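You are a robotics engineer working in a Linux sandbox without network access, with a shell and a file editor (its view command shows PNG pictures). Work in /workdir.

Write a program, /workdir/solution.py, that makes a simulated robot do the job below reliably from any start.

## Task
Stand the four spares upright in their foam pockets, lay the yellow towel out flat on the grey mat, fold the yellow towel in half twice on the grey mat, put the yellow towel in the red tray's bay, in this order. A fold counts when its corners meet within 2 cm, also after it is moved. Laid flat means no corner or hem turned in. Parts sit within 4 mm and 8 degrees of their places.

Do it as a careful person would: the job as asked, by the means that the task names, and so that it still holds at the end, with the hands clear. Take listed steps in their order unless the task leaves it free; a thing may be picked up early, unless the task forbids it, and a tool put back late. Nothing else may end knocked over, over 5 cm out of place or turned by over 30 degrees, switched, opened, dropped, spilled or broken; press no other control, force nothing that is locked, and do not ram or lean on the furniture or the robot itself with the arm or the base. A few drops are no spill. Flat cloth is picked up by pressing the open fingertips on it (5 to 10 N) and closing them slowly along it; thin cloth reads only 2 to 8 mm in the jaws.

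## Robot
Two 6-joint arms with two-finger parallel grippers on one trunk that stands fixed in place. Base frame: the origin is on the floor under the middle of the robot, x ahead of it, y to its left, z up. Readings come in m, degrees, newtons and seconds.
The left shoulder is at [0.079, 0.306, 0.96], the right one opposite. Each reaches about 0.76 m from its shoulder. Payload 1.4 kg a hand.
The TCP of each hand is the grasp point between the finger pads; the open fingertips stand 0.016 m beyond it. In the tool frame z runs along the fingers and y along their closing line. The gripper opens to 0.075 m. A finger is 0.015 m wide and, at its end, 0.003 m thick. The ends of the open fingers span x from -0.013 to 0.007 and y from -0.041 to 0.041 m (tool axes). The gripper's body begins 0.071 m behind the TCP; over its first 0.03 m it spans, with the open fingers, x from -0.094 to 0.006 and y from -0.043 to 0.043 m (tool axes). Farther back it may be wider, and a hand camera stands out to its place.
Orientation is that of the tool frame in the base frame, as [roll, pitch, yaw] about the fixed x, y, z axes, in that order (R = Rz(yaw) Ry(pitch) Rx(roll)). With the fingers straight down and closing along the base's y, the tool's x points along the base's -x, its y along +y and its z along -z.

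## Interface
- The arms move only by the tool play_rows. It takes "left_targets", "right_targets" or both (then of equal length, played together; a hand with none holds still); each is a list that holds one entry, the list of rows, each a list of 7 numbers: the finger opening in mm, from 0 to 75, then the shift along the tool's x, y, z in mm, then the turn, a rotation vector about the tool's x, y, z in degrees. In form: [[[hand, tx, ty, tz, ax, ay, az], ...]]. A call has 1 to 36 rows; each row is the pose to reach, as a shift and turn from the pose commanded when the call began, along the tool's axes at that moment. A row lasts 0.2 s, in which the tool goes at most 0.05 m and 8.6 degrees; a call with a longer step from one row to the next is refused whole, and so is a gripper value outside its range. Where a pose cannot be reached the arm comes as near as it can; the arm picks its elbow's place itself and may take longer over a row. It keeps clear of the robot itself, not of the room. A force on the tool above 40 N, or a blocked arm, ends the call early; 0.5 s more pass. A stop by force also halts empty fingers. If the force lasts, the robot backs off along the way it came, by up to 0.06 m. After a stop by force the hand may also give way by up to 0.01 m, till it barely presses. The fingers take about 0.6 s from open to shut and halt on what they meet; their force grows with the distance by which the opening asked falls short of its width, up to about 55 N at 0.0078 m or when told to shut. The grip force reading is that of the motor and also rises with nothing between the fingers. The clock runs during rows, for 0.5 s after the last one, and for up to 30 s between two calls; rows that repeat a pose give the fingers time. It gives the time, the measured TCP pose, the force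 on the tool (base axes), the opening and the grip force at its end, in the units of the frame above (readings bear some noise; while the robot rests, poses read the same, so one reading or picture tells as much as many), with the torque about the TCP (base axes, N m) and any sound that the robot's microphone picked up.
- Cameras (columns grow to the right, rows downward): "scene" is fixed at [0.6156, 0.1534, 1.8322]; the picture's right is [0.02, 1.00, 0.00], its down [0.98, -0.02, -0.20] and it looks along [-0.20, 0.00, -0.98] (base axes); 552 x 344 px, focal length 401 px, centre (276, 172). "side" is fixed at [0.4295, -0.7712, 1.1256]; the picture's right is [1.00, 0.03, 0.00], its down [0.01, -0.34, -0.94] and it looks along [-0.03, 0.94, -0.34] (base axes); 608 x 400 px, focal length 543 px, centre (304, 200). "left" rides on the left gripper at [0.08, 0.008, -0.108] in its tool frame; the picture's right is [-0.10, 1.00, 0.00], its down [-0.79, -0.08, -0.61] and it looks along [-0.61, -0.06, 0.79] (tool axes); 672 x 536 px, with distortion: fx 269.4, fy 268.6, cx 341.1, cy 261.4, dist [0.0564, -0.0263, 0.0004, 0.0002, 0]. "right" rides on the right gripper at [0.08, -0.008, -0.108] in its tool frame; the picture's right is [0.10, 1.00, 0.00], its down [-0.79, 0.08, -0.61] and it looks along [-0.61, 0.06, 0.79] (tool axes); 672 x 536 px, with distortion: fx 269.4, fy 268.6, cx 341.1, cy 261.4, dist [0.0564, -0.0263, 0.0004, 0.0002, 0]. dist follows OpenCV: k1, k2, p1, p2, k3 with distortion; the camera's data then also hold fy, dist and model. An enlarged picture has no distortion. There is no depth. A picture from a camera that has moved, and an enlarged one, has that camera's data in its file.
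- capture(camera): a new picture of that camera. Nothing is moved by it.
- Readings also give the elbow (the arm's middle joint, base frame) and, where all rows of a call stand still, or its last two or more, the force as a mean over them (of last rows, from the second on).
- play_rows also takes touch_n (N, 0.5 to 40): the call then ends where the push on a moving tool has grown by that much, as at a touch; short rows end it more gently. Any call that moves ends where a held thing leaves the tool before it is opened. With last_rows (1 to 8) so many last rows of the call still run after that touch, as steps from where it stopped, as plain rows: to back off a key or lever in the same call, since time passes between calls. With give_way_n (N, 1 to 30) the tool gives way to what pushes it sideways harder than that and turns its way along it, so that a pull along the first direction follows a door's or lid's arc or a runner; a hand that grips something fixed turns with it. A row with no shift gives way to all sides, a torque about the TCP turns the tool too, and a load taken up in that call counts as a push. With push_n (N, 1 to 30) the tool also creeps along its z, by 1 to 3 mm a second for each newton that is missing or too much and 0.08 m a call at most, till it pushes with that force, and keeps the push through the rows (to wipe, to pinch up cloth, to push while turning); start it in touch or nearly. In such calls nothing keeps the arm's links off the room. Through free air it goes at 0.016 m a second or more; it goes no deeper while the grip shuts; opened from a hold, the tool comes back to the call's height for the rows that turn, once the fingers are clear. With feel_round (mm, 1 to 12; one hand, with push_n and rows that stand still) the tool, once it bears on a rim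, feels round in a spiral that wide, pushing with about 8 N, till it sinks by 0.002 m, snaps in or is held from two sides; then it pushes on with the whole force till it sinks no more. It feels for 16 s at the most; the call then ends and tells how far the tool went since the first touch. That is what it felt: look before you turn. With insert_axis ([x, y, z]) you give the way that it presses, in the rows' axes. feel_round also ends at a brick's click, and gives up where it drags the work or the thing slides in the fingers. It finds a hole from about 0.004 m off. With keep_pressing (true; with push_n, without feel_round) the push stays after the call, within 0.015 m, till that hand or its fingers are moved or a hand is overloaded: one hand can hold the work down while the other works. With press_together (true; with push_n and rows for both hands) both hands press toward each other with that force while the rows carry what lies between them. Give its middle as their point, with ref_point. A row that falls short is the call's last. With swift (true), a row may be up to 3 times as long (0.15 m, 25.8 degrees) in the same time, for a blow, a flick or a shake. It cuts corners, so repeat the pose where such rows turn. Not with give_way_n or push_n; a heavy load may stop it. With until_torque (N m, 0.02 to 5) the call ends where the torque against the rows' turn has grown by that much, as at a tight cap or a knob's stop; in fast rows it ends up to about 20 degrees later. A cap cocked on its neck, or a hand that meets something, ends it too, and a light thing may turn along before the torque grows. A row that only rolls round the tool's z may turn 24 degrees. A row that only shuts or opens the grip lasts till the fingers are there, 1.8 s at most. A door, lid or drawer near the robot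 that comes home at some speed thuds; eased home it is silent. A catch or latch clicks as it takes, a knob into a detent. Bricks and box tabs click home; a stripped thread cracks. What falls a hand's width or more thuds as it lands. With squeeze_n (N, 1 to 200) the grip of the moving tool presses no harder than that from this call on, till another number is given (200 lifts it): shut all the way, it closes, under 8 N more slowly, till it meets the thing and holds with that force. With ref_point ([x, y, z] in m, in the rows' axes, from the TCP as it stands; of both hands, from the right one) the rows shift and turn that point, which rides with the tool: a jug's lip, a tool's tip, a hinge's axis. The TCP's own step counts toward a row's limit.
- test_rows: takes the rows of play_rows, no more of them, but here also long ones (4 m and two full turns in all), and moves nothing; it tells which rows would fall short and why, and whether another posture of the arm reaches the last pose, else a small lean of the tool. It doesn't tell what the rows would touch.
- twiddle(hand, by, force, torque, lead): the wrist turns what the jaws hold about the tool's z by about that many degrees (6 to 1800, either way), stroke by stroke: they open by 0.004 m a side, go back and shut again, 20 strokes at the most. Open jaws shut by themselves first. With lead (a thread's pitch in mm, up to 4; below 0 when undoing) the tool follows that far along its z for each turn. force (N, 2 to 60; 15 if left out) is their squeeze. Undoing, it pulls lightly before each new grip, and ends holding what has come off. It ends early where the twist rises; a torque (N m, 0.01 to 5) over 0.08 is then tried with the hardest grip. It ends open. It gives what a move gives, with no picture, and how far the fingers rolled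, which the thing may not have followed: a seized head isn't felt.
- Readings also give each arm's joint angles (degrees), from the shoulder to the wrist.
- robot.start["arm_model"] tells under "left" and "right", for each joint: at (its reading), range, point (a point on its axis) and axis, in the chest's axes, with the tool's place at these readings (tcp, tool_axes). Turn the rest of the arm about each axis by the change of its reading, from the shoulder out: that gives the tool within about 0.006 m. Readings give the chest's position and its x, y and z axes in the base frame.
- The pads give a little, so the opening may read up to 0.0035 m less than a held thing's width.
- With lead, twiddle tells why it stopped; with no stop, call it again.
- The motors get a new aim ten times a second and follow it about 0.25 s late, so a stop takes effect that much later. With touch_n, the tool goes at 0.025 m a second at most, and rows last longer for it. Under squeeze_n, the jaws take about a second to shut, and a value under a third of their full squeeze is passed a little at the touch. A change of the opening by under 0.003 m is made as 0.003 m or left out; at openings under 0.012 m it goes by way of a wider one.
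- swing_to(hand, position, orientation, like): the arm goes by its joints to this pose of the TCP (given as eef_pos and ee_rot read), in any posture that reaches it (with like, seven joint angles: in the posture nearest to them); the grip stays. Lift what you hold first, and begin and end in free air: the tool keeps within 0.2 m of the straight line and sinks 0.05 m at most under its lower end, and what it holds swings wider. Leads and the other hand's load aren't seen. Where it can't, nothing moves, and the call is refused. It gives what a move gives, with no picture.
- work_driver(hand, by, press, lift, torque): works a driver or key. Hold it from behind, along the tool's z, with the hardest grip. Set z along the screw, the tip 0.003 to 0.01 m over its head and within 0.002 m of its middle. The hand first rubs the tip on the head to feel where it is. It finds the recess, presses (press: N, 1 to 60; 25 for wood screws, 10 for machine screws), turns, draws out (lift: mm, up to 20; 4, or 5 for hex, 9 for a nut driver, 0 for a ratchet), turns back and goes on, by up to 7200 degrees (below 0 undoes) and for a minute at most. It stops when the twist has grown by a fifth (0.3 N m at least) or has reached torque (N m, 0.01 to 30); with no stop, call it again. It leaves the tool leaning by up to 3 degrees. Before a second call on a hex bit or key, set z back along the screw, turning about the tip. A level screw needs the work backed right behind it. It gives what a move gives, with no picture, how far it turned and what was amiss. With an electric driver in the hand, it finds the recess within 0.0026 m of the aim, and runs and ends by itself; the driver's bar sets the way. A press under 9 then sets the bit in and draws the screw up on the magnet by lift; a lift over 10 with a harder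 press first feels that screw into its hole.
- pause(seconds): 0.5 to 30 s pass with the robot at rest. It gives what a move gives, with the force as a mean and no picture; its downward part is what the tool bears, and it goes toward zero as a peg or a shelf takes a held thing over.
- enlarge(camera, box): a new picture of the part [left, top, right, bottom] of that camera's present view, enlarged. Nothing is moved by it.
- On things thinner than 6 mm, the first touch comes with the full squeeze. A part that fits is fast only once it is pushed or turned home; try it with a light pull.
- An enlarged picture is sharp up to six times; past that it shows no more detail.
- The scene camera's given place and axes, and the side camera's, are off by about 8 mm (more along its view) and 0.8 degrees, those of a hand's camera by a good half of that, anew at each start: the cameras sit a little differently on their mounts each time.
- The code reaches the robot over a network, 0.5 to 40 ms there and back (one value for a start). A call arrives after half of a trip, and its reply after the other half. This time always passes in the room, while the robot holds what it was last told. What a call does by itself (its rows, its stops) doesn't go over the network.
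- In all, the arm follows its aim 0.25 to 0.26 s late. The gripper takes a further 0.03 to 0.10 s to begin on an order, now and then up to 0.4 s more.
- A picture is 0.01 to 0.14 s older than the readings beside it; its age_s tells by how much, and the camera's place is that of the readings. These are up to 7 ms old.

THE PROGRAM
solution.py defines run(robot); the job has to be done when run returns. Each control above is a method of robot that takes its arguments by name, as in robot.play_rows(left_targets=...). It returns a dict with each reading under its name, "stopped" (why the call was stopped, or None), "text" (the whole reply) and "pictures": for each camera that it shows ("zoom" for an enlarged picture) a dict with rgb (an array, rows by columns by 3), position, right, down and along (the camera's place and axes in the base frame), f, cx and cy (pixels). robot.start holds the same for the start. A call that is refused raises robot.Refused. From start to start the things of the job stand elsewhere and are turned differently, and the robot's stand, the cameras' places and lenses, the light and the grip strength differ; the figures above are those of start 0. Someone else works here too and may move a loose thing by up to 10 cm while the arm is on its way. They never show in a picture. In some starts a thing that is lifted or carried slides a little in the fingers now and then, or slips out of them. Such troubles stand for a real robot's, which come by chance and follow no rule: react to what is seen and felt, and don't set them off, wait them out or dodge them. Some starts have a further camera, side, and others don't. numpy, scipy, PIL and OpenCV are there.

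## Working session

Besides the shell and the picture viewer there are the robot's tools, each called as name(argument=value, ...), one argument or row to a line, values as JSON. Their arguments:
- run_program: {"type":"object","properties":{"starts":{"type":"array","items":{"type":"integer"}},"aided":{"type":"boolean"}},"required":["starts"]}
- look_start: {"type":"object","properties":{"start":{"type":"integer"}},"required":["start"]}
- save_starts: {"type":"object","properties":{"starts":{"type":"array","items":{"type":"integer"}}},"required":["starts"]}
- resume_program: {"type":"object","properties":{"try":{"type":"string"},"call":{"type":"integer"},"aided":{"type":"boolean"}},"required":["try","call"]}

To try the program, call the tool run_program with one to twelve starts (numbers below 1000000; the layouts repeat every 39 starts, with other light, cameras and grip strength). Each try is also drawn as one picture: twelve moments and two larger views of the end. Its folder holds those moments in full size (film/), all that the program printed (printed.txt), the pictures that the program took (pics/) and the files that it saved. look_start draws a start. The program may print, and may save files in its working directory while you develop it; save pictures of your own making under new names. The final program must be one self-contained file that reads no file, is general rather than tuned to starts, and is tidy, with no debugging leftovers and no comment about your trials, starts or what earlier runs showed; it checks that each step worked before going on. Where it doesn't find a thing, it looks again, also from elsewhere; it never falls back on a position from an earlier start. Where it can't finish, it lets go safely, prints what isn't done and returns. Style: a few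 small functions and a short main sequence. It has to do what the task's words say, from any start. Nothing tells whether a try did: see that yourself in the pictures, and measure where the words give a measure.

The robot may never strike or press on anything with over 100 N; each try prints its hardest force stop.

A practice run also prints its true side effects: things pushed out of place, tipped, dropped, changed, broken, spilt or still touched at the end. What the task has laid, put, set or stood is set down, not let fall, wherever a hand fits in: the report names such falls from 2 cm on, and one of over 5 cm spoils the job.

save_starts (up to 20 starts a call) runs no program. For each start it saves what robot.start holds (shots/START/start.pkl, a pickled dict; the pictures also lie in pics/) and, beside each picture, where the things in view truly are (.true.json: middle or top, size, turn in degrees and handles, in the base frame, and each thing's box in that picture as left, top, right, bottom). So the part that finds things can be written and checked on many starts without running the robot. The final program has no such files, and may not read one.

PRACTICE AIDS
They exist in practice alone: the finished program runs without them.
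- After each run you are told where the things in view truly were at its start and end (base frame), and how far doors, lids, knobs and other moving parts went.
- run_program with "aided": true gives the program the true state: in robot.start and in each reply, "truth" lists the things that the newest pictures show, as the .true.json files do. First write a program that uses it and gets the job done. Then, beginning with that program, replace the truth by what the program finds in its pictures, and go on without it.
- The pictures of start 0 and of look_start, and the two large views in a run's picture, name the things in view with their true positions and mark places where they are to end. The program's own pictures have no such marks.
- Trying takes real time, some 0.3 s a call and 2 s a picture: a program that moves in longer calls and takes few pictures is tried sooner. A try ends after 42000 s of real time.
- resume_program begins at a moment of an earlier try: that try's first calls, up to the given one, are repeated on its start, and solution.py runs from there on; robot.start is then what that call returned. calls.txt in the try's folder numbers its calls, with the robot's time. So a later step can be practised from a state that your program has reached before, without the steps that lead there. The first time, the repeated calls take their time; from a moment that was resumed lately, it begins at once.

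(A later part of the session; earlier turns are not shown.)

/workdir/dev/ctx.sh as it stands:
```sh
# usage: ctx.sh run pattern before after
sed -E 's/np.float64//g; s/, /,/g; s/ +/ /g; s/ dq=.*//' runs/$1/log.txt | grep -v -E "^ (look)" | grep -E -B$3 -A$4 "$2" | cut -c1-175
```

View /workdir/v/a.png

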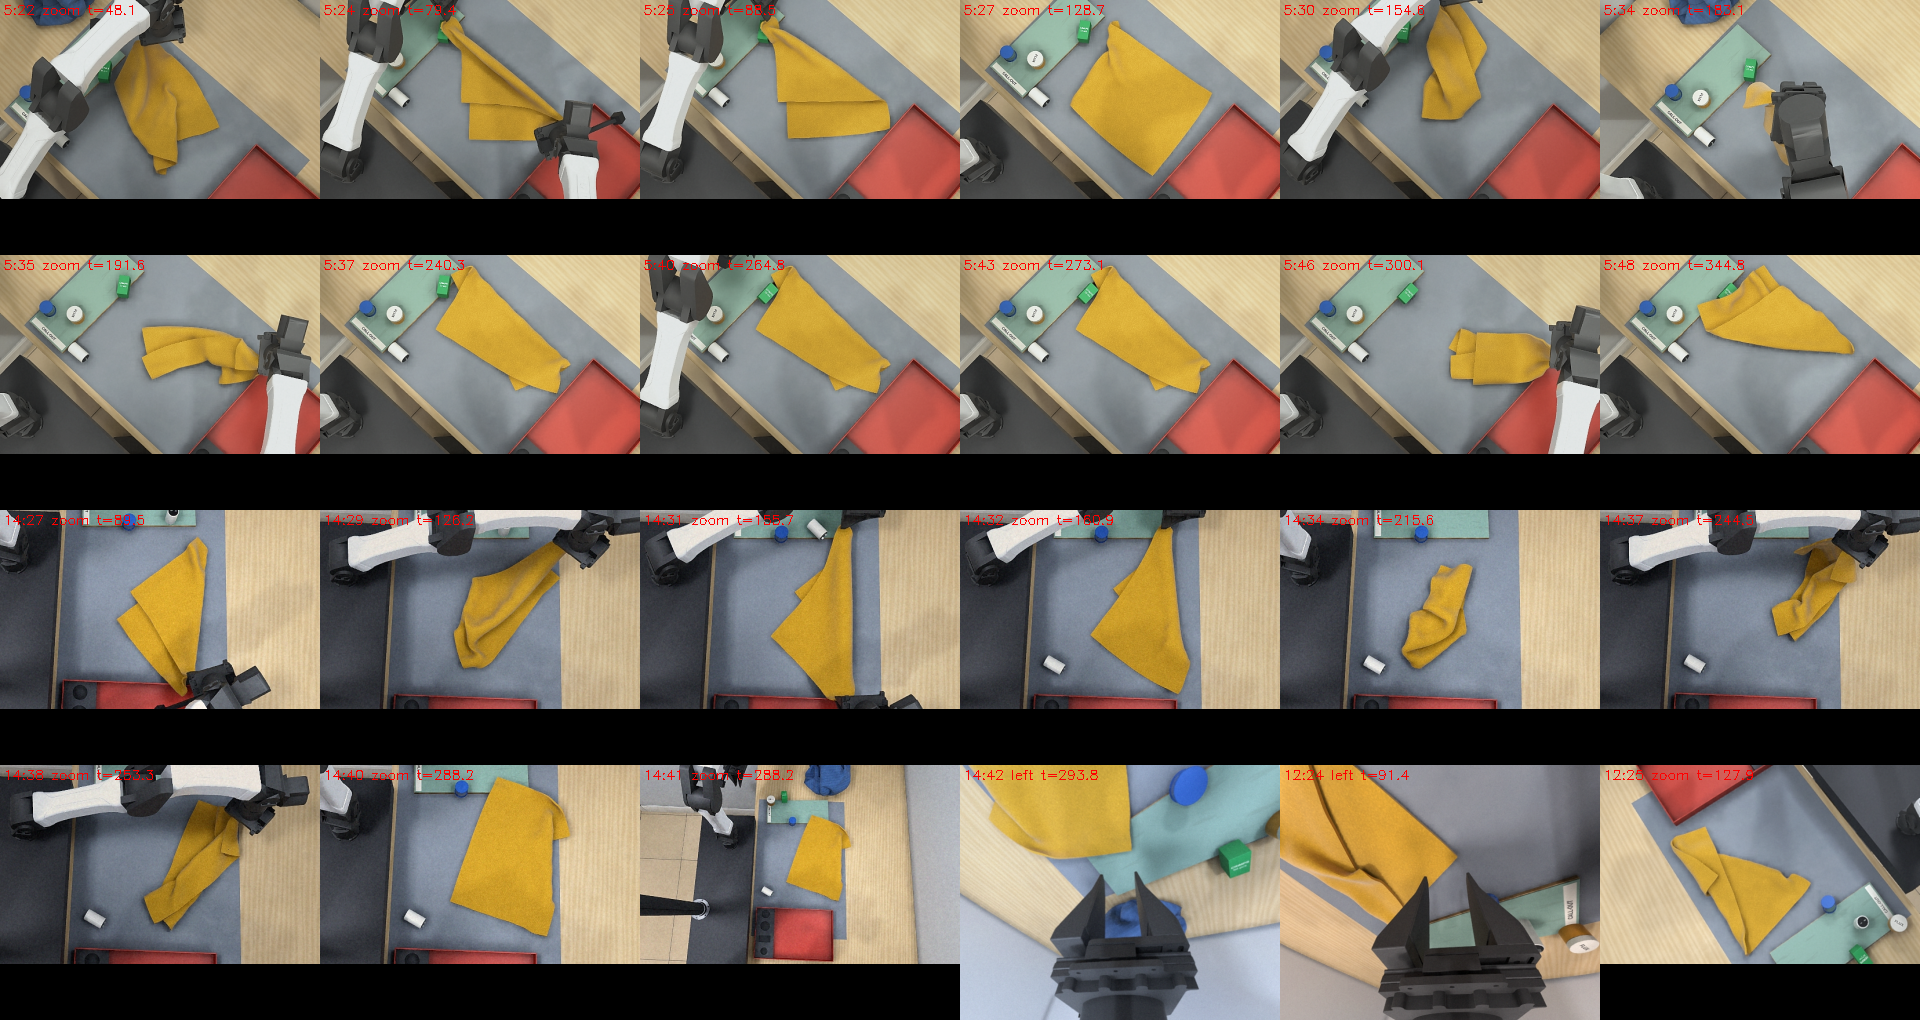

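```bash
cd /workdir; sed -E 's/np.float64//g; s/, /,/g; s/ +/ /g' runs/024_start5/log.txt | grep -v -E "^ (look|view)" | awk '/TOWEL 30 /{p=1} /TOWEL 46 /{p=0} p' | cut -c1-230
```

```text
TOWEL 30 154.6 box [328. 163.] at [72. 58.] yaw 39.0 area 0.391 TRUE [[137,140,155],[108,50,3],[-41,-46,3],[21,-29,3]] open 0.36 d01,12,23,30,02,13=[95,177,64,205,257,117]
trail 0.46 0.254 0.9
pinch right [-102,18,0] [ 0.9847 -0.1743 0. ] 0.42 False 0.03 pitch 24 lean 4
SHORT right ['row 18 (row 18: the arm would meet the other arm; short by 0.046 m and 8.0 degrees)']
 t=159.0 right p=[0.3443 0.1506 0.9199] e=[ -7.2 -46.4 120.1] r=[ 1.5 -0.4 -8.1] tilt=26 F=[-2.7 -6.7 -2.4] w=0.0413 g=0.0 dq=[ -1.4 -18.8 7.7 9.3 2.5 6.2]
 hem 7.0 0.36
 t=161.4 right p=[0.3525 0.1988 0.7767] e=[ 1. 1.8 11.9] r=[ 0.6 -0.3 0.2] tilt=25 F=[-3.9 -7. 0.4] w=0.0413 g=0.0 dq=[-0. -1.1 -0.4 0.9 -0.1 -0.2]
 t=162.6 right p=[0.3513 0.1967 0.7657] e=[-0.2 -0.4 1. ] r=[-0.3 -0.2 0.5] tilt=24 F=[0.9 0. 0.8] w=0.0413 g=0.0 dq=[ 0.1 0.1 -0.5 0.6 0.1 -0.5]
 t=164.3 right p=[0.3505 0.1978 0.7461] e=[-1. 0.7 6.3] r=[ 0.2 0.1 -0. ] tilt=25 F=[-0.8 -0.9 3.2] w=0.0413 g=0.1 dq=[ 0.1 -0.7 -0. 0.6 -0.1 0.1]
 t=167.9 right p=[0.3604 0.1968 0.7429] e=[ 8.9 -0.3 4.7] r=[ 0.1 -2. -0.2] tilt=25 F=[-0.6 -0.1 12.6] w=0.0053 g=12.0 dq=[-0.2 -0.5 0.2 -0.7 1.6 -0.7]
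 grip 168.7 [(0.0053,11.8)] None
 t=170.4 right p=[0.3724 0.1941 0.7761] e=[ 0.2 -0.6 3.1] r=[-0.1 -0.1 0.4] tilt=24 F=[-5.1 -7.2 -0.3] w=0.0046 g=6.6 dq=[-0. -0.2 -0.3 0.6 0. -0.4]
 held [(0.0046,6.6)]
SHORT right ['row 4 (row 4: the arm would meet the other arm; short by 0.026 m and 1.0 degrees)']
 t=171.9 left p=[0.5813 0.329 0.8835] e=[ 301.3 4.9 -146.5] r=[ 9.3 -2.9 -57.7] tilt=12 F=[8. 0.5 1. ] w=0.0024 g=56.7 dq=[ 8.7 67.9 -62.8 -8.9 0.3 -49.8]
 t=171.9 right p=[0.379 0.1944 0.8352] e=[ 99. 123.7 -194.8] r=[11.8 2.2 -9.6] tilt=26 F=[-1.1 -1.2 -1.9] w=0.0046 g=7.6 dq=[ -5.7 31.5 -9.8 -31.2 -5.7 6.3]
SHORT left ['row 1 (row 1: the arm would meet the other arm; short by 0.041 m and 7.0 degrees)']
 t=172.7 left p=[0.582 0.3264 0.8845] e=[ 302. -8.7 -145.4] r=[ 9.3 -2.9 -58.3] tilt=12 F=[ 1.6 0.4 -0.3] w=0.0024 g=57.0 dq=[ 11.5 67.2 -62.3 -9. 0.5 -47.7]
 t=172.7 right p=[0.3782 0.1933 0.8351] e=[ 98.3 133.6 -194.9] r=[12.5 1.9 -9.6] tilt=25 F=[ 1.7 2.7 -1.7] w=0.0046 g=6.6 dq=[ -5.1 33.5 -13. -30.7 -5.7 6.9]
stretch 0.275 0.248 [(106.0),(180.0)]
 grip 173.6 [(0.0304,0.0)] None
 t=179.4 left p=[0.1332 0.5284 0.9658] e=[ 20.7 14.8 -14.2] r=[ 1.1 -2.4 -2.7] tilt=3 F=[-0.7 -3.1 -2. ] w=0.0304 g=0.1 dq=[ 2.4 2.5 0.4 -4.6 -2.1 -0.2]
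SHORT right ['row 1 (row 1: the arm is stretched; short by 0.024 m and 1.0 degrees)']
 t=180.3 right p=[0.3913 0.2123 0.853 ] e=[ 43.9 -29.9 -357.8] r=[-51.5 -12.5 31.6] tilt=30 F=[-0.9 -0.9 1. ] w=0.0046 g=6.8 dq=[ -2.6 38.4 -17.5 22.9 -3.7 -49.1]
SHORT right ['row 11 (row 11: the arm is stretched; short by 0.007 m and 3.0 degrees)']
 t=183.1 right p=[0.4068 0.1809 1.1352] e=[-173.2 213.4 249.3] r=[34.2 -9. 3.8] tilt=57 F=[-1.7 -2.9 -1.4] w=0.0046 g=6.6 dq=[ 24.8 -14.1 -17.8 1.4 -1.2 27.9]
TOWEL 34 183.1 box [67. 35.] at [ -4. 147.] yaw -37.1 area 0.015 TRUE [[9,0,4],[-62,15,36],[-90,56,355],[-41,43,254]] open 0.12 d01,12,23,30,02,13=[73,50,51,66,114,35]
trail 0.46 0.1 3.7
 t=186.8 right p=[0.3455 0.2412 1.1217] e=[-1.9 -0.9 1.8] r=[ 0.2 1.2 -0.9] tilt=59 F=[-2.4 -4.5 -5.4] w=0.0028 g=57.3 dq=[ 0.1 0.5 -1.7 1.5 0.2 1.5]
 t=191.6 right p=[ 0.5662 -0.0309 0.7925] e=[-13.7 1.6 -2.5] r=[ 0.9 1.3 -1. ] tilt=20 F=[-6.4 -2.1 0.1] w=0.0028 g=56.5 dq=[ 0.4 -4.6 9.4 -4.2 -0.8 1.8]
TOWEL 35 191.6 box [148. 319.] at [ 36. -62.] yaw 38.2 area 0.328 TRUE [[-15,53,3],[-76,45,14],[66,-159,28],[14,-154,5]] open 0.35 d01,12,23,30,02,13=[61,249,52,209,227,219]
trail 0.37 0.323 1.2
pinch left [-11,98,0] [ 0.0805 -0.9968 0. ] 0.0 False 0.03 pitch 0 lean 4
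 t=195.8 left p=[0.4494 0.2693 0.7926] e=[15.8 -0.8 -3.9] r=[ 0.9 -2.2 -3.2] tilt=4 F=[ 0.3 -1.1 1.6] w=0.0413 g=0.1 dq=[ 0.8 1.7 -2.3 -1.3 0.9 -2.5]
 hem -1.0 0.52
 t=197.3 left p=[0.4484 0.2726 0.7553] e=[14.8 2.6 -6.2] r=[ 0.8 -1.6 -2.4] tilt=4 F=[ 0. -1.1 1.2] w=0.0413 g=0.1 dq=[ 0.2 2.2 -2.7 -0.9 0.8 -2.2]
 t=198.4 left p=[0.448 0.2753 0.755 ] e=[14.4 5.2 -6.5] r=[ 0.9 -1.7 -2.1] tilt=4 F=[ 3.5 -0.6 -1.1] w=0.0413 g=0.2 dq=[-0.2 2. -2.4 -1.2 0.9 -2.2]
 t=200.2 left p=[0.45 0.2759 0.7406] e=[16.4 5.8 4.1] r=[ 0.8 -1.7 -2.1] tilt=4 F=[0.1 1.3 7.6] w=0.0413 g=0.1 dq=[-0.2 1. -3.5 1. 0.8 -2.4]
 t=213.8 left p=[0.4514 0.2661 0.7406] e=[17.7 -4. 5.6] r=[-1.2 -2.7 -2. ] tilt=6 F=[-0.5 -0.4 11. ] w=0.0053 g=9.9 dq=[ 0.2 0.2 -2.4 -0.4 -1.2 -1.8]
 grip 214.5 [(0.0053,9.6)] None
 t=216.8 left p=[0.4723 0.2592 0.7709] e=[19.9 5. 0.3] r=[ 1.6 -3.7 -2.4] tilt=5 F=[-0.3 1.3 -0.9] w=0.0032 g=56.7 dq=[ 0.2 0.6 -1.8 -2.2 1.7 -2.3]
 held [(0.0032,56.7)]
 t=221.0 left p=[0.2878 0.3453 1.0258] e=[ 7.8 4.3 -4.1] r=[ 1.5 -4.4 -2.1] tilt=13 F=[ 1.9 -0.3 -0.6] w=0.0028 g=56.5 dq=[ 0. -3.1 3.6 -5.2 0.5 -2.2]
 t=221.0 right p=[0.2738 0.0554 1.0348] e=[-6.2 1.6 4.8] r=[0.7 0.7 0. ] tilt=14 F=[-3.4 -5.4 -4.6] w=0.0028 g=57.6 dq=[ 0.4 -0.3 -0.5 0.7 -0.8 0.6]
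 t=222.2 left p=[0.2909 0.3555 1.0194] e=[ 10.8 3.4 -10.5] r=[ 1. -2.3 -1.9] tilt=10 F=[-2.2 -1.9 -2.1] w=0.0028 g=57.0 dq=[ 0.2 -0.7 3.1 -4.9 0.4 -1.8]
 t=222.2 right p=[0.2748 0.0457 1.0287] e=[-5.2 3. -1.3] r=[ 0.4 0.9 -0.4] tilt=13 F=[3.2 5.6 3.1] w=0.0028 g=57.0 dq=[ 0.4 -0.2 0.7 -0.3 -0.8 1. ]
 t=223.4 left p=[0.2909 0.368 1.0186] e=[ 10.9 4.9 -11.4] r=[ 0.8 -1.4 -2. ] tilt=10 F=[-1.9 -1.2 -2.7] w=0.0028 g=56.8 dq=[-0.1 0.2 2.5 -4.3 0.1 -2.2]
 t=223.4 right p=[0.2752 0.0339 1.0295] e=[-4.8 2.1 -0.5] r=[ 0.4 0.8 -0.1] tilt=12 F=[1.2 2.4 1.4] w=0.0028 g=57.0 dq=[ 0.3 -0.3 0.6 -0.3 -0.8 0.6]
 t=224.5 left p=[0.2912 0.3753 1.0184] e=[ 11.2 1.3 -11.5] r=[ 0.3 -1.5 -1.7] tilt=9 F=[-1.8 -1.7 -2.5] w=0.0028 g=57.6 dq=[ 0.4 0.1 2.6 -4.3 -0.3 -1.3]
 t=224.5 right p=[0.2751 0.0247 1.0301] e=[-4.9 3.9 0.2] r=[0.5 0.9 0. ] tilt=11 F=[2.8 5.3 2.3] w=0.0028 g=56.8 dq=[ 0.4 0.2 -0.2 0.1 -0.9 0.6]
 t=225.7 left p=[0.2904 0.3865 1.019 ] e=[ 10.4 1.4 -10.9] r=[ 0.2 -1.3 -1.9] tilt=9 F=[-2.7 -3.5 -3.6] w=0.0028 g=57.1 dq=[ 0.3 0.2 2.4 -3.9 -0.4 -1.5]
 t=225.7 right p=[0.2778 0.02 1.0299] e=[-2.2 10.3 -0. ] r=[ 1.8 0.1 -0. ] tilt=12 F=[2.9 6.1 2.7] w=0.0028 g=57.1 dq=[ 0.6 0.1 0. -1.5 -1. 0.9]
 t=226.9 left p=[0.2899 0.3915 1.0195] e=[ 9.9 -4.6 -10.5] r=[-1. -1.5 -1.7] tilt=9 F=[-1.7 -5.3 -2.9] w=0.0028 g=57.3 dq=[ 0.7 -0.1 2.4 -3.4 -1.5 -0.8]
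 t=226.9 right p=[0.2769 0.0138 1.0316] e=[-3.1 15. 1.7] r=[3.4 0.4 0.1] tilt=13 F=[3.1 8.2 2.1] w=0.0028 g=57.4 dq=[ 0.6 -0.3 0.4 -2.6 -2.3 0.9]
stretch 0.397 0.378 [(76.0),(112.0)]
SHORT left ["row 18 (row 18: the arm can't take that pose from this posture; short by 0.02 m and 3.0 degrees)"]
 t=231.3 left p=[0.567 0.3778 0.761 ] e=[12. -7.1 18. ] r=[-0.3 -1.2 -2.6] tilt=4 F=[-1.2 -1.3 0.9] w=0.0028 g=57.0 dq=[ 0.9 6.1 -16.6 9.4 -0.6 -1.7]
 t=231.3 right p=[0.5292 0.0152 0.7501] e=[-25.7 5.3 7.1] r=[0.9 3.4 0.3] tilt=18 F=[-4.1 -1.2 1.8] w=0.0028 g=56.7 dq=[ 1.1 -5.3 8.7 -1.1 -2.2 1.6]
 grip 232.3 [(0.0157,0.0),(0.0157,0.1)] None
 t=234.7 left p=[0.5823 0.383 0.8289] e=[-3.6 3.3 7.6] r=[1.4 1.4 0.1] tilt=11 F=[-0.6 0. 0.2] w=0.0157 g=0.1 dq=[ 0.1 2.6 -6.9 5.5 1.5 -0.1]
 t=234.7 right p=[ 0.5379 -0. 0.8029] e=[-18.5 -6. -2.1] r=[-1.1 3.6 -1. ] tilt=18 F=[ 0.7 0.2 -0.7] w=0.0157 g=0.1 dq=[ 0.2 -1.9 3.7 1.8 -0.6 1.4]
 t=240.3 left p=[0.1128 0.5159 1.0055] e=[ 0.4 2.3 25.5] r=[ 1.4 2.3 -0.2] tilt=3 F=[ 0.2 -2.6 -2.1] w=0.0157 g=0.1 dq=[ 1.8 0.3 -6.2 5.2 2.6 1.5]
 t=240.3 right p=[ 0.2554 -0.3523 1.0007] e=[-17.3 4.2 20.7] r=[-1.2 3.5 -0.7] tilt=4 F=[ 2.8 -0.3 1.5] w=0.0157 g=0.0 dq=[ 1.3 -0.4 -3.7 7.3 1.9 2. ]
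TOWEL 37 240.3 box [194. 434.] at [24. 14.] yaw -3.3 area 0.564 TRUE [[73,227,13],[-66,154,3],[25,-206,3],[-43,-120,4]] open 0.58 d01,12,23,30,02,13=[157,371,110,366,435,275]
flat? [0.194 0.434] -3.3 0.564 0.0894 [0.6,0.9,1.0,1.1] -0.0912 [ 0.031 -0.001 0.003]
STEP spread_towel 240.3
pinch left [74,226,9] [ 0.4308 -0.9024 0. ] 0.0 False 0.03 pitch 0 lean 4
 t=246.3 left p=[0.5092 0.4024 0.8036] e=[-13. 3.5 -1.9] r=[ 1.6 2.8 -1. ] tilt=2 F=[-6.9 -1.5 -0.4] w=0.0409 g=0.1 dq=[ 0.1 -0.4 1.5 1.2 2.3 -0.9]
 hem 2.0 0.46
 t=247.9 left p=[0.5062 0.4062 0.7777] e=[-16.1 7.3 7.2] r=[ 1.4 3. -0.1] tilt=3 F=[-2.8 -1.1 3.3] w=0.0409 g=0.4 dq=[-0.5 -1.3 1.2 2.6 2.1 -0.6]
 t=249.1 left p=[0.5111 0.4081 0.7777] e=[-11.1 9.2 7.2] r=[1.6 2.2 0.7] tilt=2 F=[-6.8 -1. 2.4] w=0.0409 g=0.2 dq=[-0.6 -0.8 0.1 2.4 2.1 0.1]
 t=251.2 left p=[0.5082 0.4065 0.7753] e=[-14. 7.6 29.8] r=[1.7 2.7 0.7] tilt=2 F=[ 2.3 1.2 13. ] w=0.0409 g=0.1 dq=[-0.4 -3. -0.9 6. 2.4 0.3]
 t=255.4 left p=[0.5055 0.4107 0.7734] e=[-16.7 11.8 29.4] r=[ 2.8 2.6 -0.7] tilt=1 F=[-1.5 1.6 20.6] w=0.0 g=43.8 dq=[-0.5 -4. 1.1 4.6 3.4 -1.2]
 grip 256.2 [(0.0,43.4)] None
 t=258.1 left p=[0.4953 0.4009 0.8052] e=[-15.4 1.2 1.9] r=[ 1.1 3.6 -0.3] tilt=3 F=[-0.5 0.5 -1.6] w=0.0 g=43.8 dq=[ 0.2 -0.1 0.3 3. 2. -0.1]
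 held [(0.0,43.8)]
 t=259.9 left p=[0.5211 0.4082 0.7758] e=[-1.1 9.3 18.3] r=[ 2.1 -0.2 -0. ] tilt=3 F=[-5.9 -0.5 3.8] w=0.0 g=44.0 dq=[-0.3 -2.1 -0.4 1.8 1.9 -0.4]
 grip 261.7 [(0.0129,0.0)] None
 t=263.9 left p=[0.5029 0.4353 0.8358] e=[-9. 4.6 5.3] r=[ 1.3 2.1 -0.1] tilt=2 F=[-1.1 -0.7 -2.2] w=0.0129 g=0.1 dq=[-0.1 0.1 -1.3 2.8 2. -0.2]
TROUBLE 263.9 the pinch missed the towel
SHORT right ['row 1 (row 1: joint 4 at its end (1 is at the shoulder); short by 0.01 m and 1.0 degrees)']
 t=264.8 left p=[0.4949 0.4351 0.8793] e=[ 382.5 -78.5 -100.7] r=[ -1. -1.2 -49.8] tilt=2 F=[-1.2 0.1 -0.2] w=0.0129 g=0.0 dq=[ 58.1 59.7 -65.1 5.6 -1.7 8.3]
 t=264.8 right p=[ 0.242 -0.349 1.0037] e=[-30.6 7.5 23.7] r=[-0.7 6.4 -0.4] tilt=6 F=[-0.5 -0.9 -1.6] w=0.0157 g=0.0 dq=[ 1.6 -0.6 -3.4 10.2 2.1 2.1]
TOWEL 40 264.8 box [194. 434.] at [24. 14.] yaw -3.3 area 0.565 TRUE [[73,227,13],[-66,154,3],[25,-206,3],[-43,-120,4]] open 0.58 d01,12,23,30,02,13=[157,371,110,366,435,275]
flat? [0.194 0.4339] -3.3 0.565 0.0901 [0.6,0.9,1.0,1.1] -0.0913 [0.031 0.0005 0.003 ]
STEP spread_towel 264.8
pinch left [-64,152,0] [ 0.8309 -0.5564 0. ] 0.0 False 0.03 pitch 0 lean 4
SHORT left ['row 2 (row 2: joint 4 at its end (1 is at the shoulder); short by 0.045 m and 5.0 degrees)']
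 t=269.6 left p=[0.514 0.4019 0.8881] e=[126. 73.9 91.6] r=[ 3.3 0.2 -35.1] tilt=2 F=[-6.5 -0.6 -2.6] w=0.0409 g=0.0 dq=[ -1.6 34.5 -82.3 48.6 1.8 -36.8]
 hem -25.0 0.0
TROUBLE 269.6 the towel is not where it was seen
 t=273.1 left p=[0.1081 0.5133 0.9905] e=[-4.4 -0.4 10.5] r=[0.1 0.6 0.5] tilt=1 F=[-0.5 -3.6 -1.6] w=0.0409 g=0.0 dq=[-0.6 -0.1 -2.3 2.4 0.6 -0.1]
 t=273.1 right p=[ 0.2695 -0.3582 0.9945] e=[-3.1 -1.7 14.5] r=[-1.8 -1.6 -0.3] tilt=2 F=[-0.8 1. 0.8] w=0.0157 g=0.1 dq=[ 0.4 -2.2 -1.7 1.9 1.4 0.7]
TOWEL 43 273.1 box [194. 434.] at [24. 14.] yaw -3.3 area 0.565 TRUE [[73,227,13],[-66,154,3],[25,-206,3],[-43,-120,4]] open 0.58 d01,12,23,30,02,13=[157,371,110,366,435,275]
flat? [0.1939 0.4341] -3.3 0.565 0.0898 [0.7,0.9,1.0,1.1] -0.0912 [ 0.031 -0.0012 0.003 ]
STEP spread_towel 273.1
pinch right [19,-190,0] [0.8973 0.4414 0. ] 0.15 False 0.024 pitch 0 lean 5
 t=279.5 right p=[ 0.4715 -0.0136 0.8024] e=[ 3.1 -7.6 5.9] r=[-2. -1.5 0.3] tilt=6 F=[0. 1.1 1.7] w=0.0347 g=0.1 dq=[ 0. -0.8 0.6 0.4 2.4 -0.5]
 hem -0.5 0.51
 t=280.9 right p=[ 0.4776 -0.0164 0.7703] e=[ 9.2 -10.4 8.8] r=[-1.4 -1.9 -0.5] tilt=6 F=[0.4 0. 1.5] w=0.0347 g=0.0 dq=[-0.8 -1.1 0.4 0.1 2.3 -0.5]
 t=282.1 right p=[ 0.4774 -0.0157 0.7696] e=[ 9. -9.7 8.1] r=[-1.4 -2. -0.7] tilt=6 F=[-4.4 -4.9 1. ] w=0.0347 g=0.0 dq=[-0.7 -0.9 0.4 0. 2.3 -0.1]
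 t=284.2 right p=[ 0.4789 -0.0151 0.7672] e=[10.4 -9.1 30.7] r=[-2.2 -3.2 -0.8] tilt=8 F=[-3.6 -2.9 9. ] w=0.0347 g=0.0 dq=[-0.2 -3. -0.6 2.8 3.8 0.3]
STOP stopped in row 11 (right hand): the force on the tool passed its limit at 124 N (the readings are from after t
 t=287.0 right p=[ 0.4707 -0.0128 0.7396] e=[ 2.2 -6.8 4.6] r=[-2.4 -1.3 0.3] tilt=6 F=[1.1 2.4 4.1] w=0.0143 g=0.1 dq=[ 0.2 -0.3 0.1 0.9 2.6 -0.3]
 grip 288.2 [(0.0021,57.1)] None
 t=289.7 right p=[ 0.4823 -0.0115 0.7716] e=[-1.2 -2. -0.5] r=[-0.4 0.4 0.1] tilt=4 F=[-1.5 -0.7 -1.6] w=0.0021 g=56.9 dq=[-0.1 0.1 -0.1 0.6 0.1 -0.2]
 held [(0.0021,56.9)]
 t=295.1 right p=[0.3515 0.2444 1.219 ] e=[4.1 2.1 8.2] r=[ 0.4 -0.7 0. ] tilt=74 F=[-1. -2.9 -3.2] w=0.0018 g=57.2 dq=[ -0.2 5.8 -12.3 5.8 -0.1 -0.5]
 t=300.1 right p=[ 0.5785 -0.0339 0.886 ] e=[-1.4 -1.4 0. ] r=[ 0.1 0.2 -0.2] tilt=27 F=[-8.5 -4.2 -1.9] w=0.0018 g=56.6 dq=[-0.1 -0.9 1.7 -0.7 -0.1 0.1]
```

```bash
cd /workdir; sed -E 's/np.float64//g; s/, /,/g; s/ +/ /g; s/ dq=.*//' runs/024_start14/log.txt | grep -v -E "^ (look|view)" | awk '/TOWEL 32 /{p=1} /TOWEL 34 /{p=0} /TOWEL 40 /{p=1} /TOWEL 43 /{p=0} p' | cut -c1-200
```

```text
TOWEL 32 160.9 box [272. 411.] at [127. 40.] yaw -24.8 area 0.610 TRUE [[-67,-55,3],[162,-202,3],[-11,74,6],[114,238,65]] open 0.61 d01,12,23,30,02,13=[272,325,206,345,141,443]
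hems [0.5116 0.4752 0.7906] [(0.97,[0.329,0.179])]
pinch right [-66,-55,0] [0.9888 0.1492 0. ] 0.28 False 0.03 pitch 16 lean 4
 t=167.8 right p=[0.338 0.1833 0.8034] e=[-0.5 2.8 4.6] r=[ 0.2 -0.3 0.2] tilt=17 F=[-3.8 -6. 0. ] w=0.0411 g=0.0
 hem 1.5 0.47
 t=169.2 right p=[0.3396 0.1828 0.7641] e=[1.1 2.3 0.4] r=[ 0.5 -0.2 0.2] tilt=17 F=[0.8 0.8 1.7] w=0.0411 g=0.0
 t=170.9 right p=[0.3385 0.1808 0.7416] e=[-0. 0.4 2.9] r=[ 0.3 -0.2 0.1] tilt=17 F=[0.2 0.8 1.5] w=0.0411 g=0.0
 t=174.5 right p=[0.3477 0.1837 0.7382] e=[9.2 3.3 1. ] r=[ 0.6 -1.8 -1. ] tilt=17 F=[-2.6 -4.4 9.4] w=0.0041 g=8.5
 grip 175.2 [(0.0041,8.4)] None
 t=176.9 right p=[0.3605 0.1886 0.7734] e=[0.9 3. 5.2] r=[ 1. -0.5 -0.3] tilt=18 F=[-5.4 -8.4 0.9] w=0.0033 g=5.5
 held [(0.0033,5.5)]
 t=180.8 left p=[0.2777 0.4014 1.033 ] e=[-2.3 -0. 3.1] r=[-0. -0.3 -0.1] tilt=7 F=[2.5 1.8 1.9] w=0.0033 g=5.7
 t=180.8 right p=[0.2805 0.0991 1.0348] e=[0.5 1.4 4.8] r=[ 1.1 -0.1 0.3] tilt=18 F=[1.2 0.6 0.3] w=0.0033 g=5.6
 t=182.0 left p=[0.2793 0.4126 1.0294] e=[-0.7 0.2 -0.5] r=[-0.3 0.3 -0.2] tilt=6 F=[-3.2 -2.5 -2.4] w=0.0033 g=5.8
 t=182.0 right p=[0.2772 0.0834 1.0287] e=[-2.8 -3.2 -1.2] r=[-0.7 0.4 -0.2] tilt=15 F=[2.3 5.3 3.2] w=0.0033 g=5.2
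 t=182.8 left p=[0.2805 0.4221 1.0295] e=[ 0.5 -1.3 -0.5] r=[-0.2 -0.1 0. ] tilt=6 F=[-2.3 -2.8 -2.3] w=0.0037 g=5.5
 t=182.8 right p=[0.2791 0.0753 1.0291] e=[-0.9 -0.4 -0.9] r=[-0.2 0.1 -0. ] tilt=14 F=[1.2 6.1 3.9] w=0.0033 g=5.9
 t=184.0 left p=[0.2792 0.4319 1.0288] e=[-0.8 -2.4 -1.2] r=[-0.6 0.3 -0.2] tilt=6 F=[-3. -4.3 -3.4] w=0.0037 g=6.2
 t=184.0 right p=[0.281 0.0759 1.0296] e=[ 1. 11.2 -0.4] r=[ 2.3 -0.5 0.5] tilt=16 F=[2.4 6.8 2.5] w=0.0033 g=5.8
stretch 0.37 0.356 [(113.0),(180.0)]
STOP stopped in row 20 (right hand): the held thing left the tool; the commanded pose is now the measured one
 t=189.3 left p=[0.5553 0.427 0.7503] e=[0.3 1. 7.3] r=[-0.5 -0.3 -0. ] tilt=4 F=[ 0.5 -0.6 -0.1] w=0.0037 g=5.6
 t=189.3 right p=[0.5593 0.0731 0.7512] e=[4.4 0.2 8.2] r=[ 0.8 -0.6 -0.2] tilt=25 F=[ 1.4 2.2 -0.3] w=0.0 g=41.4
TROUBLE 189.3 the towel is not in the fingers
 grip 190.2 [(0.03,0.1)] None
 t=197.0 right p=[ 0.2736 -0.3573 0.9815] e=[ 1.1 -0.6 1.5] r=[-0.4 -0.7 -0.1] tilt=1 F=[ 1.6 -0.1 -0.9] w=0.03 g=0.2
 t=204.4 left p=[0.4101 0.3673 0.759 ] e=[ 2.6 -2.3 -1. ] r=[ 0.2 -0.3 0. ] tilt=4 F=[-4.3 -1.5 2. ] w=0.0033 g=5.0
 grip 209.9 [(0.0166,0.1)] None
 t=212.1 left p=[0.4112 0.3895 0.8195] e=[-0.3 0.8 0.7] r=[0.2 0. 0. ] tilt=4 F=[ 0.2 -1. -1.7] w=0.0166 g=0.1
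 t=215.6 left p=[0.1123 0.513 0.9785] e=[-0.1 -0.5 -1.5] r=[-0.4 0.4 -0.1] tilt=1 F=[ 0. -2.6 -1.9] w=0.0166 g=0.1
TOWEL 40 288.2 box [271. 384.] at [116. 50.] yaw -18.1 area 0.870 TRUE [[54,266,13],[254,102,6],[185,-172,9],[-69,-88,3]] open 0.86 d01,12,23,30,02,13=[258,283,267,374,457,374]
STEP spread_towel 288.2
pinch left [51,255,62] [ 0.91 -0.4146 0. ] 1.0 False 0.024 pitch 0 lean 5
pinch right [-62,-72,0] [ 0.9598 -0.2806 0. ] 0.14 False 0.024 pitch 8 lean 5
 t=293.8 left p=[0.4527 0.4872 0.8606] e=[0.9 1.3 1.9] r=[ 0.1 -0.6 0.1] tilt=5 F=[0.7 0.8 1.7] w=0.0348 g=0.0
 t=293.8 right p=[0.3382 0.1617 0.8016] e=[-1. 2.2 3.9] r=[ 0.8 -0.1 0.1] tilt=12 F=[-4.7 -6.8 0. ] w=0.0355 g=0.1
 hem -25.0 0.0
TROUBLE 293.8 the towel is not where it was seen
 t=298.6 left p=[0.114 0.5113 0.9826] e=[ 1.6 -2.3 2.6] r=[ 0.5 -0.1 -0.1] tilt=1 F=[ 0.7 0. -1.1] w=0.0348 g=0.1
 t=298.6 right p=[ 0.2722 -0.3576 0.9782] e=[-0.3 -0.9 -1.8] r=[ 0.2 1.1 -0.4] tilt=1 F=[-2.9 1. -2. ] w=0.0355 g=0.1
```

```bash
cd /workdir; ls; ls src dev; wc -l src/*.py dev/aid.py; cat solution.py; cat dev/aid.py
```

```text
dev
mont.py
pics
runs
shots
solution.py
src
start0
v
dev:
__pycache__
aid.py
an1.py
an2.py
an3.py
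an4.py
an5.py
bundle.py
crop.py
ctx.sh
exp_stow.py
fake.py
fl.sh
fl2.py
head.py
kin.py
lg.sh
lib.py
mot.py
old_towel.py
poses.pkl
show.py
src_012
src_013
src_015
src_017
src_018
src_021
src_023
t1.py
t10.py
t11.py
t12.py
t13.py
t14.py
t15.py
t16.py
t17.py
t18.py
t19.py
t2.py
t20.py
t21.py
t22.py
t23.py
t24.py
t25.py
t26.py
t27.py
t28.py
t29.py
t3.py
t30.py
t31.py
t32.py
t33.py
t34.py
t35.py
t36.py
t37.py
t38.py
t39.py
t4.py
t40.py
t41.py
t5.py
t6.py
t7.py
t8.py
t9.py
top.py
vis0.py
zoomv.py

src:
a_base.py
b_sight.py
c_arm.py
d_room.py
e_spare_sight.py
f_spare_plans.py
g_spare_moves.py
h_outline.py
i_cloth.py
j_towel.py
k_folds.py
l_main.py
   127 src/a_base.py
   220 src/b_sight.py
   341 src/c_arm.py
    65 src/d_room.py
   186 src/e_spare_sight.py
   136 src/f_spare_plans.py
   263 src/g_spare_moves.py
    77 src/h_outline.py
   189 src/i_cloth.py
   173 src/j_towel.py
   114 src/k_folds.py
    55 src/l_main.py
    53 dev/aid.py
  1999 total
import glob, traceback
for _f in sorted(glob.glob('/workdir/src/[a-z]_*.py'))+['/workdir/dev/aid.py']: exec(compile(open(_f).read(),_f,'exec'))
def run(robot):
    global LIMIT
    LIMIT=400
    note('WALL',time.ctime(),which(robot),P)
    rig=Rig(robot)
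    try:
        rig.get_bearings(); survey(rig); note('RESULT',put_towel_away(rig) is True)
    except Exception: note('END',traceback.format_exc())
    note('END',rig.t,time.ctime())
LOOKS=True
def which(robot):
    import glob,json
    p=robot.start['pictures']; f=p.get('scene',p.get('zoom'))['position']
    for d in glob.glob('/workdir/shots/*/pics/000_scene.json'):
        if np.allclose(json.load(open(d))['position'],f,atol=1e-4): return int(d.split('/')[3])
def to_bench(rig,P):
    M=np.array(rig.truth['grey mat']['top']); return rig.bench.mat.centre+(np.array(P)-M)@rig.bench.mat.axes.T
def report(rig,o):
    b=o.box(); s=f"box {(b.size*1000).round()} at {((b.centre-rig.bench.mat.centre)[:2]*1000).round()} yaw {np.degrees(b.yaw):.1f} area {o.area/np.prod(TOWEL_SIZE):.3f}"
    t=getattr(rig,'truth',{}).get('yellow towel')
    if t:
        C=to_bench(rig,t['own_corners']); s+=f" TRUE {np.round((C-rig.bench.mat.centre)*1000).astype(int).tolist()} open {t['lies_open']} d01,12,23,30,02,13={[round(1000*norm((C[i]-C[j])[:2])) for i,j in ((0,1),(1,2),(2,3),(3,0),(0,2),(1,3))]}"
    note('TOWEL',rig.kept,rig.t,s)
def rel(rig,p): return np.round((p-rig.bench.mat.centre)*1000).astype(int).tolist()
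def glance(rig,tag):
    rig.call('enlarge',camera='scene',box=[0,0,*rig.scene['rgb'].shape[1::-1]])
    t=getattr(rig,'truth',{}).get('yellow towel')
    if t: note('GLANCE',tag,rig.t,rel(rig,to_bench(rig,t['own_corners'])),{h:(rel(rig,a.pose[0]),a.width) for h,a in rig.arm.items() if a.opening==0})
def true_part(rig,name):
    t=rig.truth[name]; return to_bench(rig,t['centre']),t
LIMIT=600; TRIALS=4; MIN_TRIALS=1; RNG=np.random.default_rng(); P=dict(gap=.007,press=7.0,push=3.0,scoop=.44,loose=.001,tab1=.018,short1={'left':.004,'right':.011},reach1=.235,arch1=((.2,.5),(.5,.48),(.78,.3),(.93,.15)),lean1=.5,end1=.011,
  inset2=.018,tab2=.023,short2=.009,aside2=0.0,reach2=.33,arch2=((.2,.3),(.5,.5),(.75,.38),(.93,.14)),lean2=.95,end2=.019,
  inset3=.022,tab3=.040,undo=.005,lean3=.78,goal3=0.008,lifting=((.2,.36),(.45,.8),(.55,1.38)),laying=((.95,1.38),(.95,1.05),(.85,.88),(.5,.58),(.1,.24),(0,.12)),pat=.024,patn=4.0,under=.012,excess=.022,fill=.86)
TN={'crimp box':'crimp box','flux jar':'flux jar','solder reel':'small solder reel','capacitor':'white run capacitor'}
def tell(rig,tag,spare=None):
    for s in [spare] if spare else rig.spares:
        t=getattr(rig,'truth',{}).get(TN[s.name]); line=f"{tag} {s.name} t={rig.t} "
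        if s.pose: line+=f"at {s.pose[0].round(3)} tilt {np.degrees(tilt(s.pose[1][:,2])):.1f} seat {((s.pose[0]-s.seat(rig.bench.foam.pose)[0])*1000).round(1)} {s.seated}"
        else: line+='NOT FOUND'
        if t and 'grey mat' in rig.truth:
            c=to_bench(rig,t['centre']); line+=f" | true tilt {t['tilt']} foot {t['foot_top_z'][0]}"
            line+=f" err {((s.pose[0]+s.pose[1][:,2]*(.003 if s.name=='capacitor' else 0)-c)*1000).round(1)}" if s.pose else f" at {c}"
        note('SPARE',line)
def trial_report(move,foam,toe,way,before,n):
    s,a=move.spare,move.arm; off,R=compose(inverse(s.seat(foam)),s.pose); w=move.target[1]@unit(toe); t=getattr(move.rig,'truth',{}).get(TN[s.name],{})
    note('TRIAL',s.name.split()[-1],'ok' if s.is_sunk(foam) else 'BAD',f"true {t.get('foot_top_z',[0])[0]} {t.get('tilt')} sq {s.squeeze} dirtool {np.degrees(bearing(a.pose[1].T@w)):.0f} dirout {np.degrees((bearing(w)-bearing(a.pose[0]-a.base)+np.pi)%(2*np.pi)-np.pi):.0f} n {n} dz {1000*(a.pose[0]-way[-1][0])[2]:.1f} off {(off*1000).round(1)} tilt {np.degrees(tilt(R[:,2])):.1f} yaw {np.degrees(np.arcsin(R[0,1])):.1f} slip {np.degrees(norm(angle_of(before[1].T@move.grasp[1])[:2])):.1f}")
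def revive(robot,run,n):
    """A rig for a resumed try, from the n-th kept view of that run."""
    k=pickle.load(open(glob.glob(f'/workdir/runs/{run}/v{n:03d}_*.pkl')[0],'rb')); now=robot.start; r=copy.copy(robot)
    class R:
        start=pickle.load(open(f"/workdir/shots/{run.split('start')[1]}/start.pkl",'rb'))
        def __getattr__(s,name): return getattr(robot,name)
    rig=Rig(R()); B=rig.bench=Bench.__new__(Bench); B.eye=k['bench']['eye']; rig.kept=n; rig.truth=k['truth']; rig.t=k['t']
    for name in ('mat','tray','board'): setattr(B,name,Rect(*k['bench'][name]))
    v=View(rig.scene,B.eye); B.grey=v.find_grey(B.mat.centre,0.42)
    for h,a in rig.arm.items():
        a.error=k['arms'][h]['error']; a.true=Chain(a.start,h,a.error[:12]); a.doubt=spread([.005]*6,[.002]*3,[.002]*3,[.0005]*3,[.002]*3)
    rig.call('pause',seconds=0.5)
    for h,a in rig.arm.items():
        p,Rm=a.command=raised(a.reading,0.005); a.opening=a.width
        rig.call('swing_to',hand=h,position=(p-FINGERTIP*Rm[:,2]).tolist(),like=a.angles,orientation=Rotation.from_matrix(Rm).as_euler('xyz',degrees=True).tolist()); a.aim=a.pose; a.q_seen=a.q
    rig.terrain=Terrain(B,rig.spares); return rig
```

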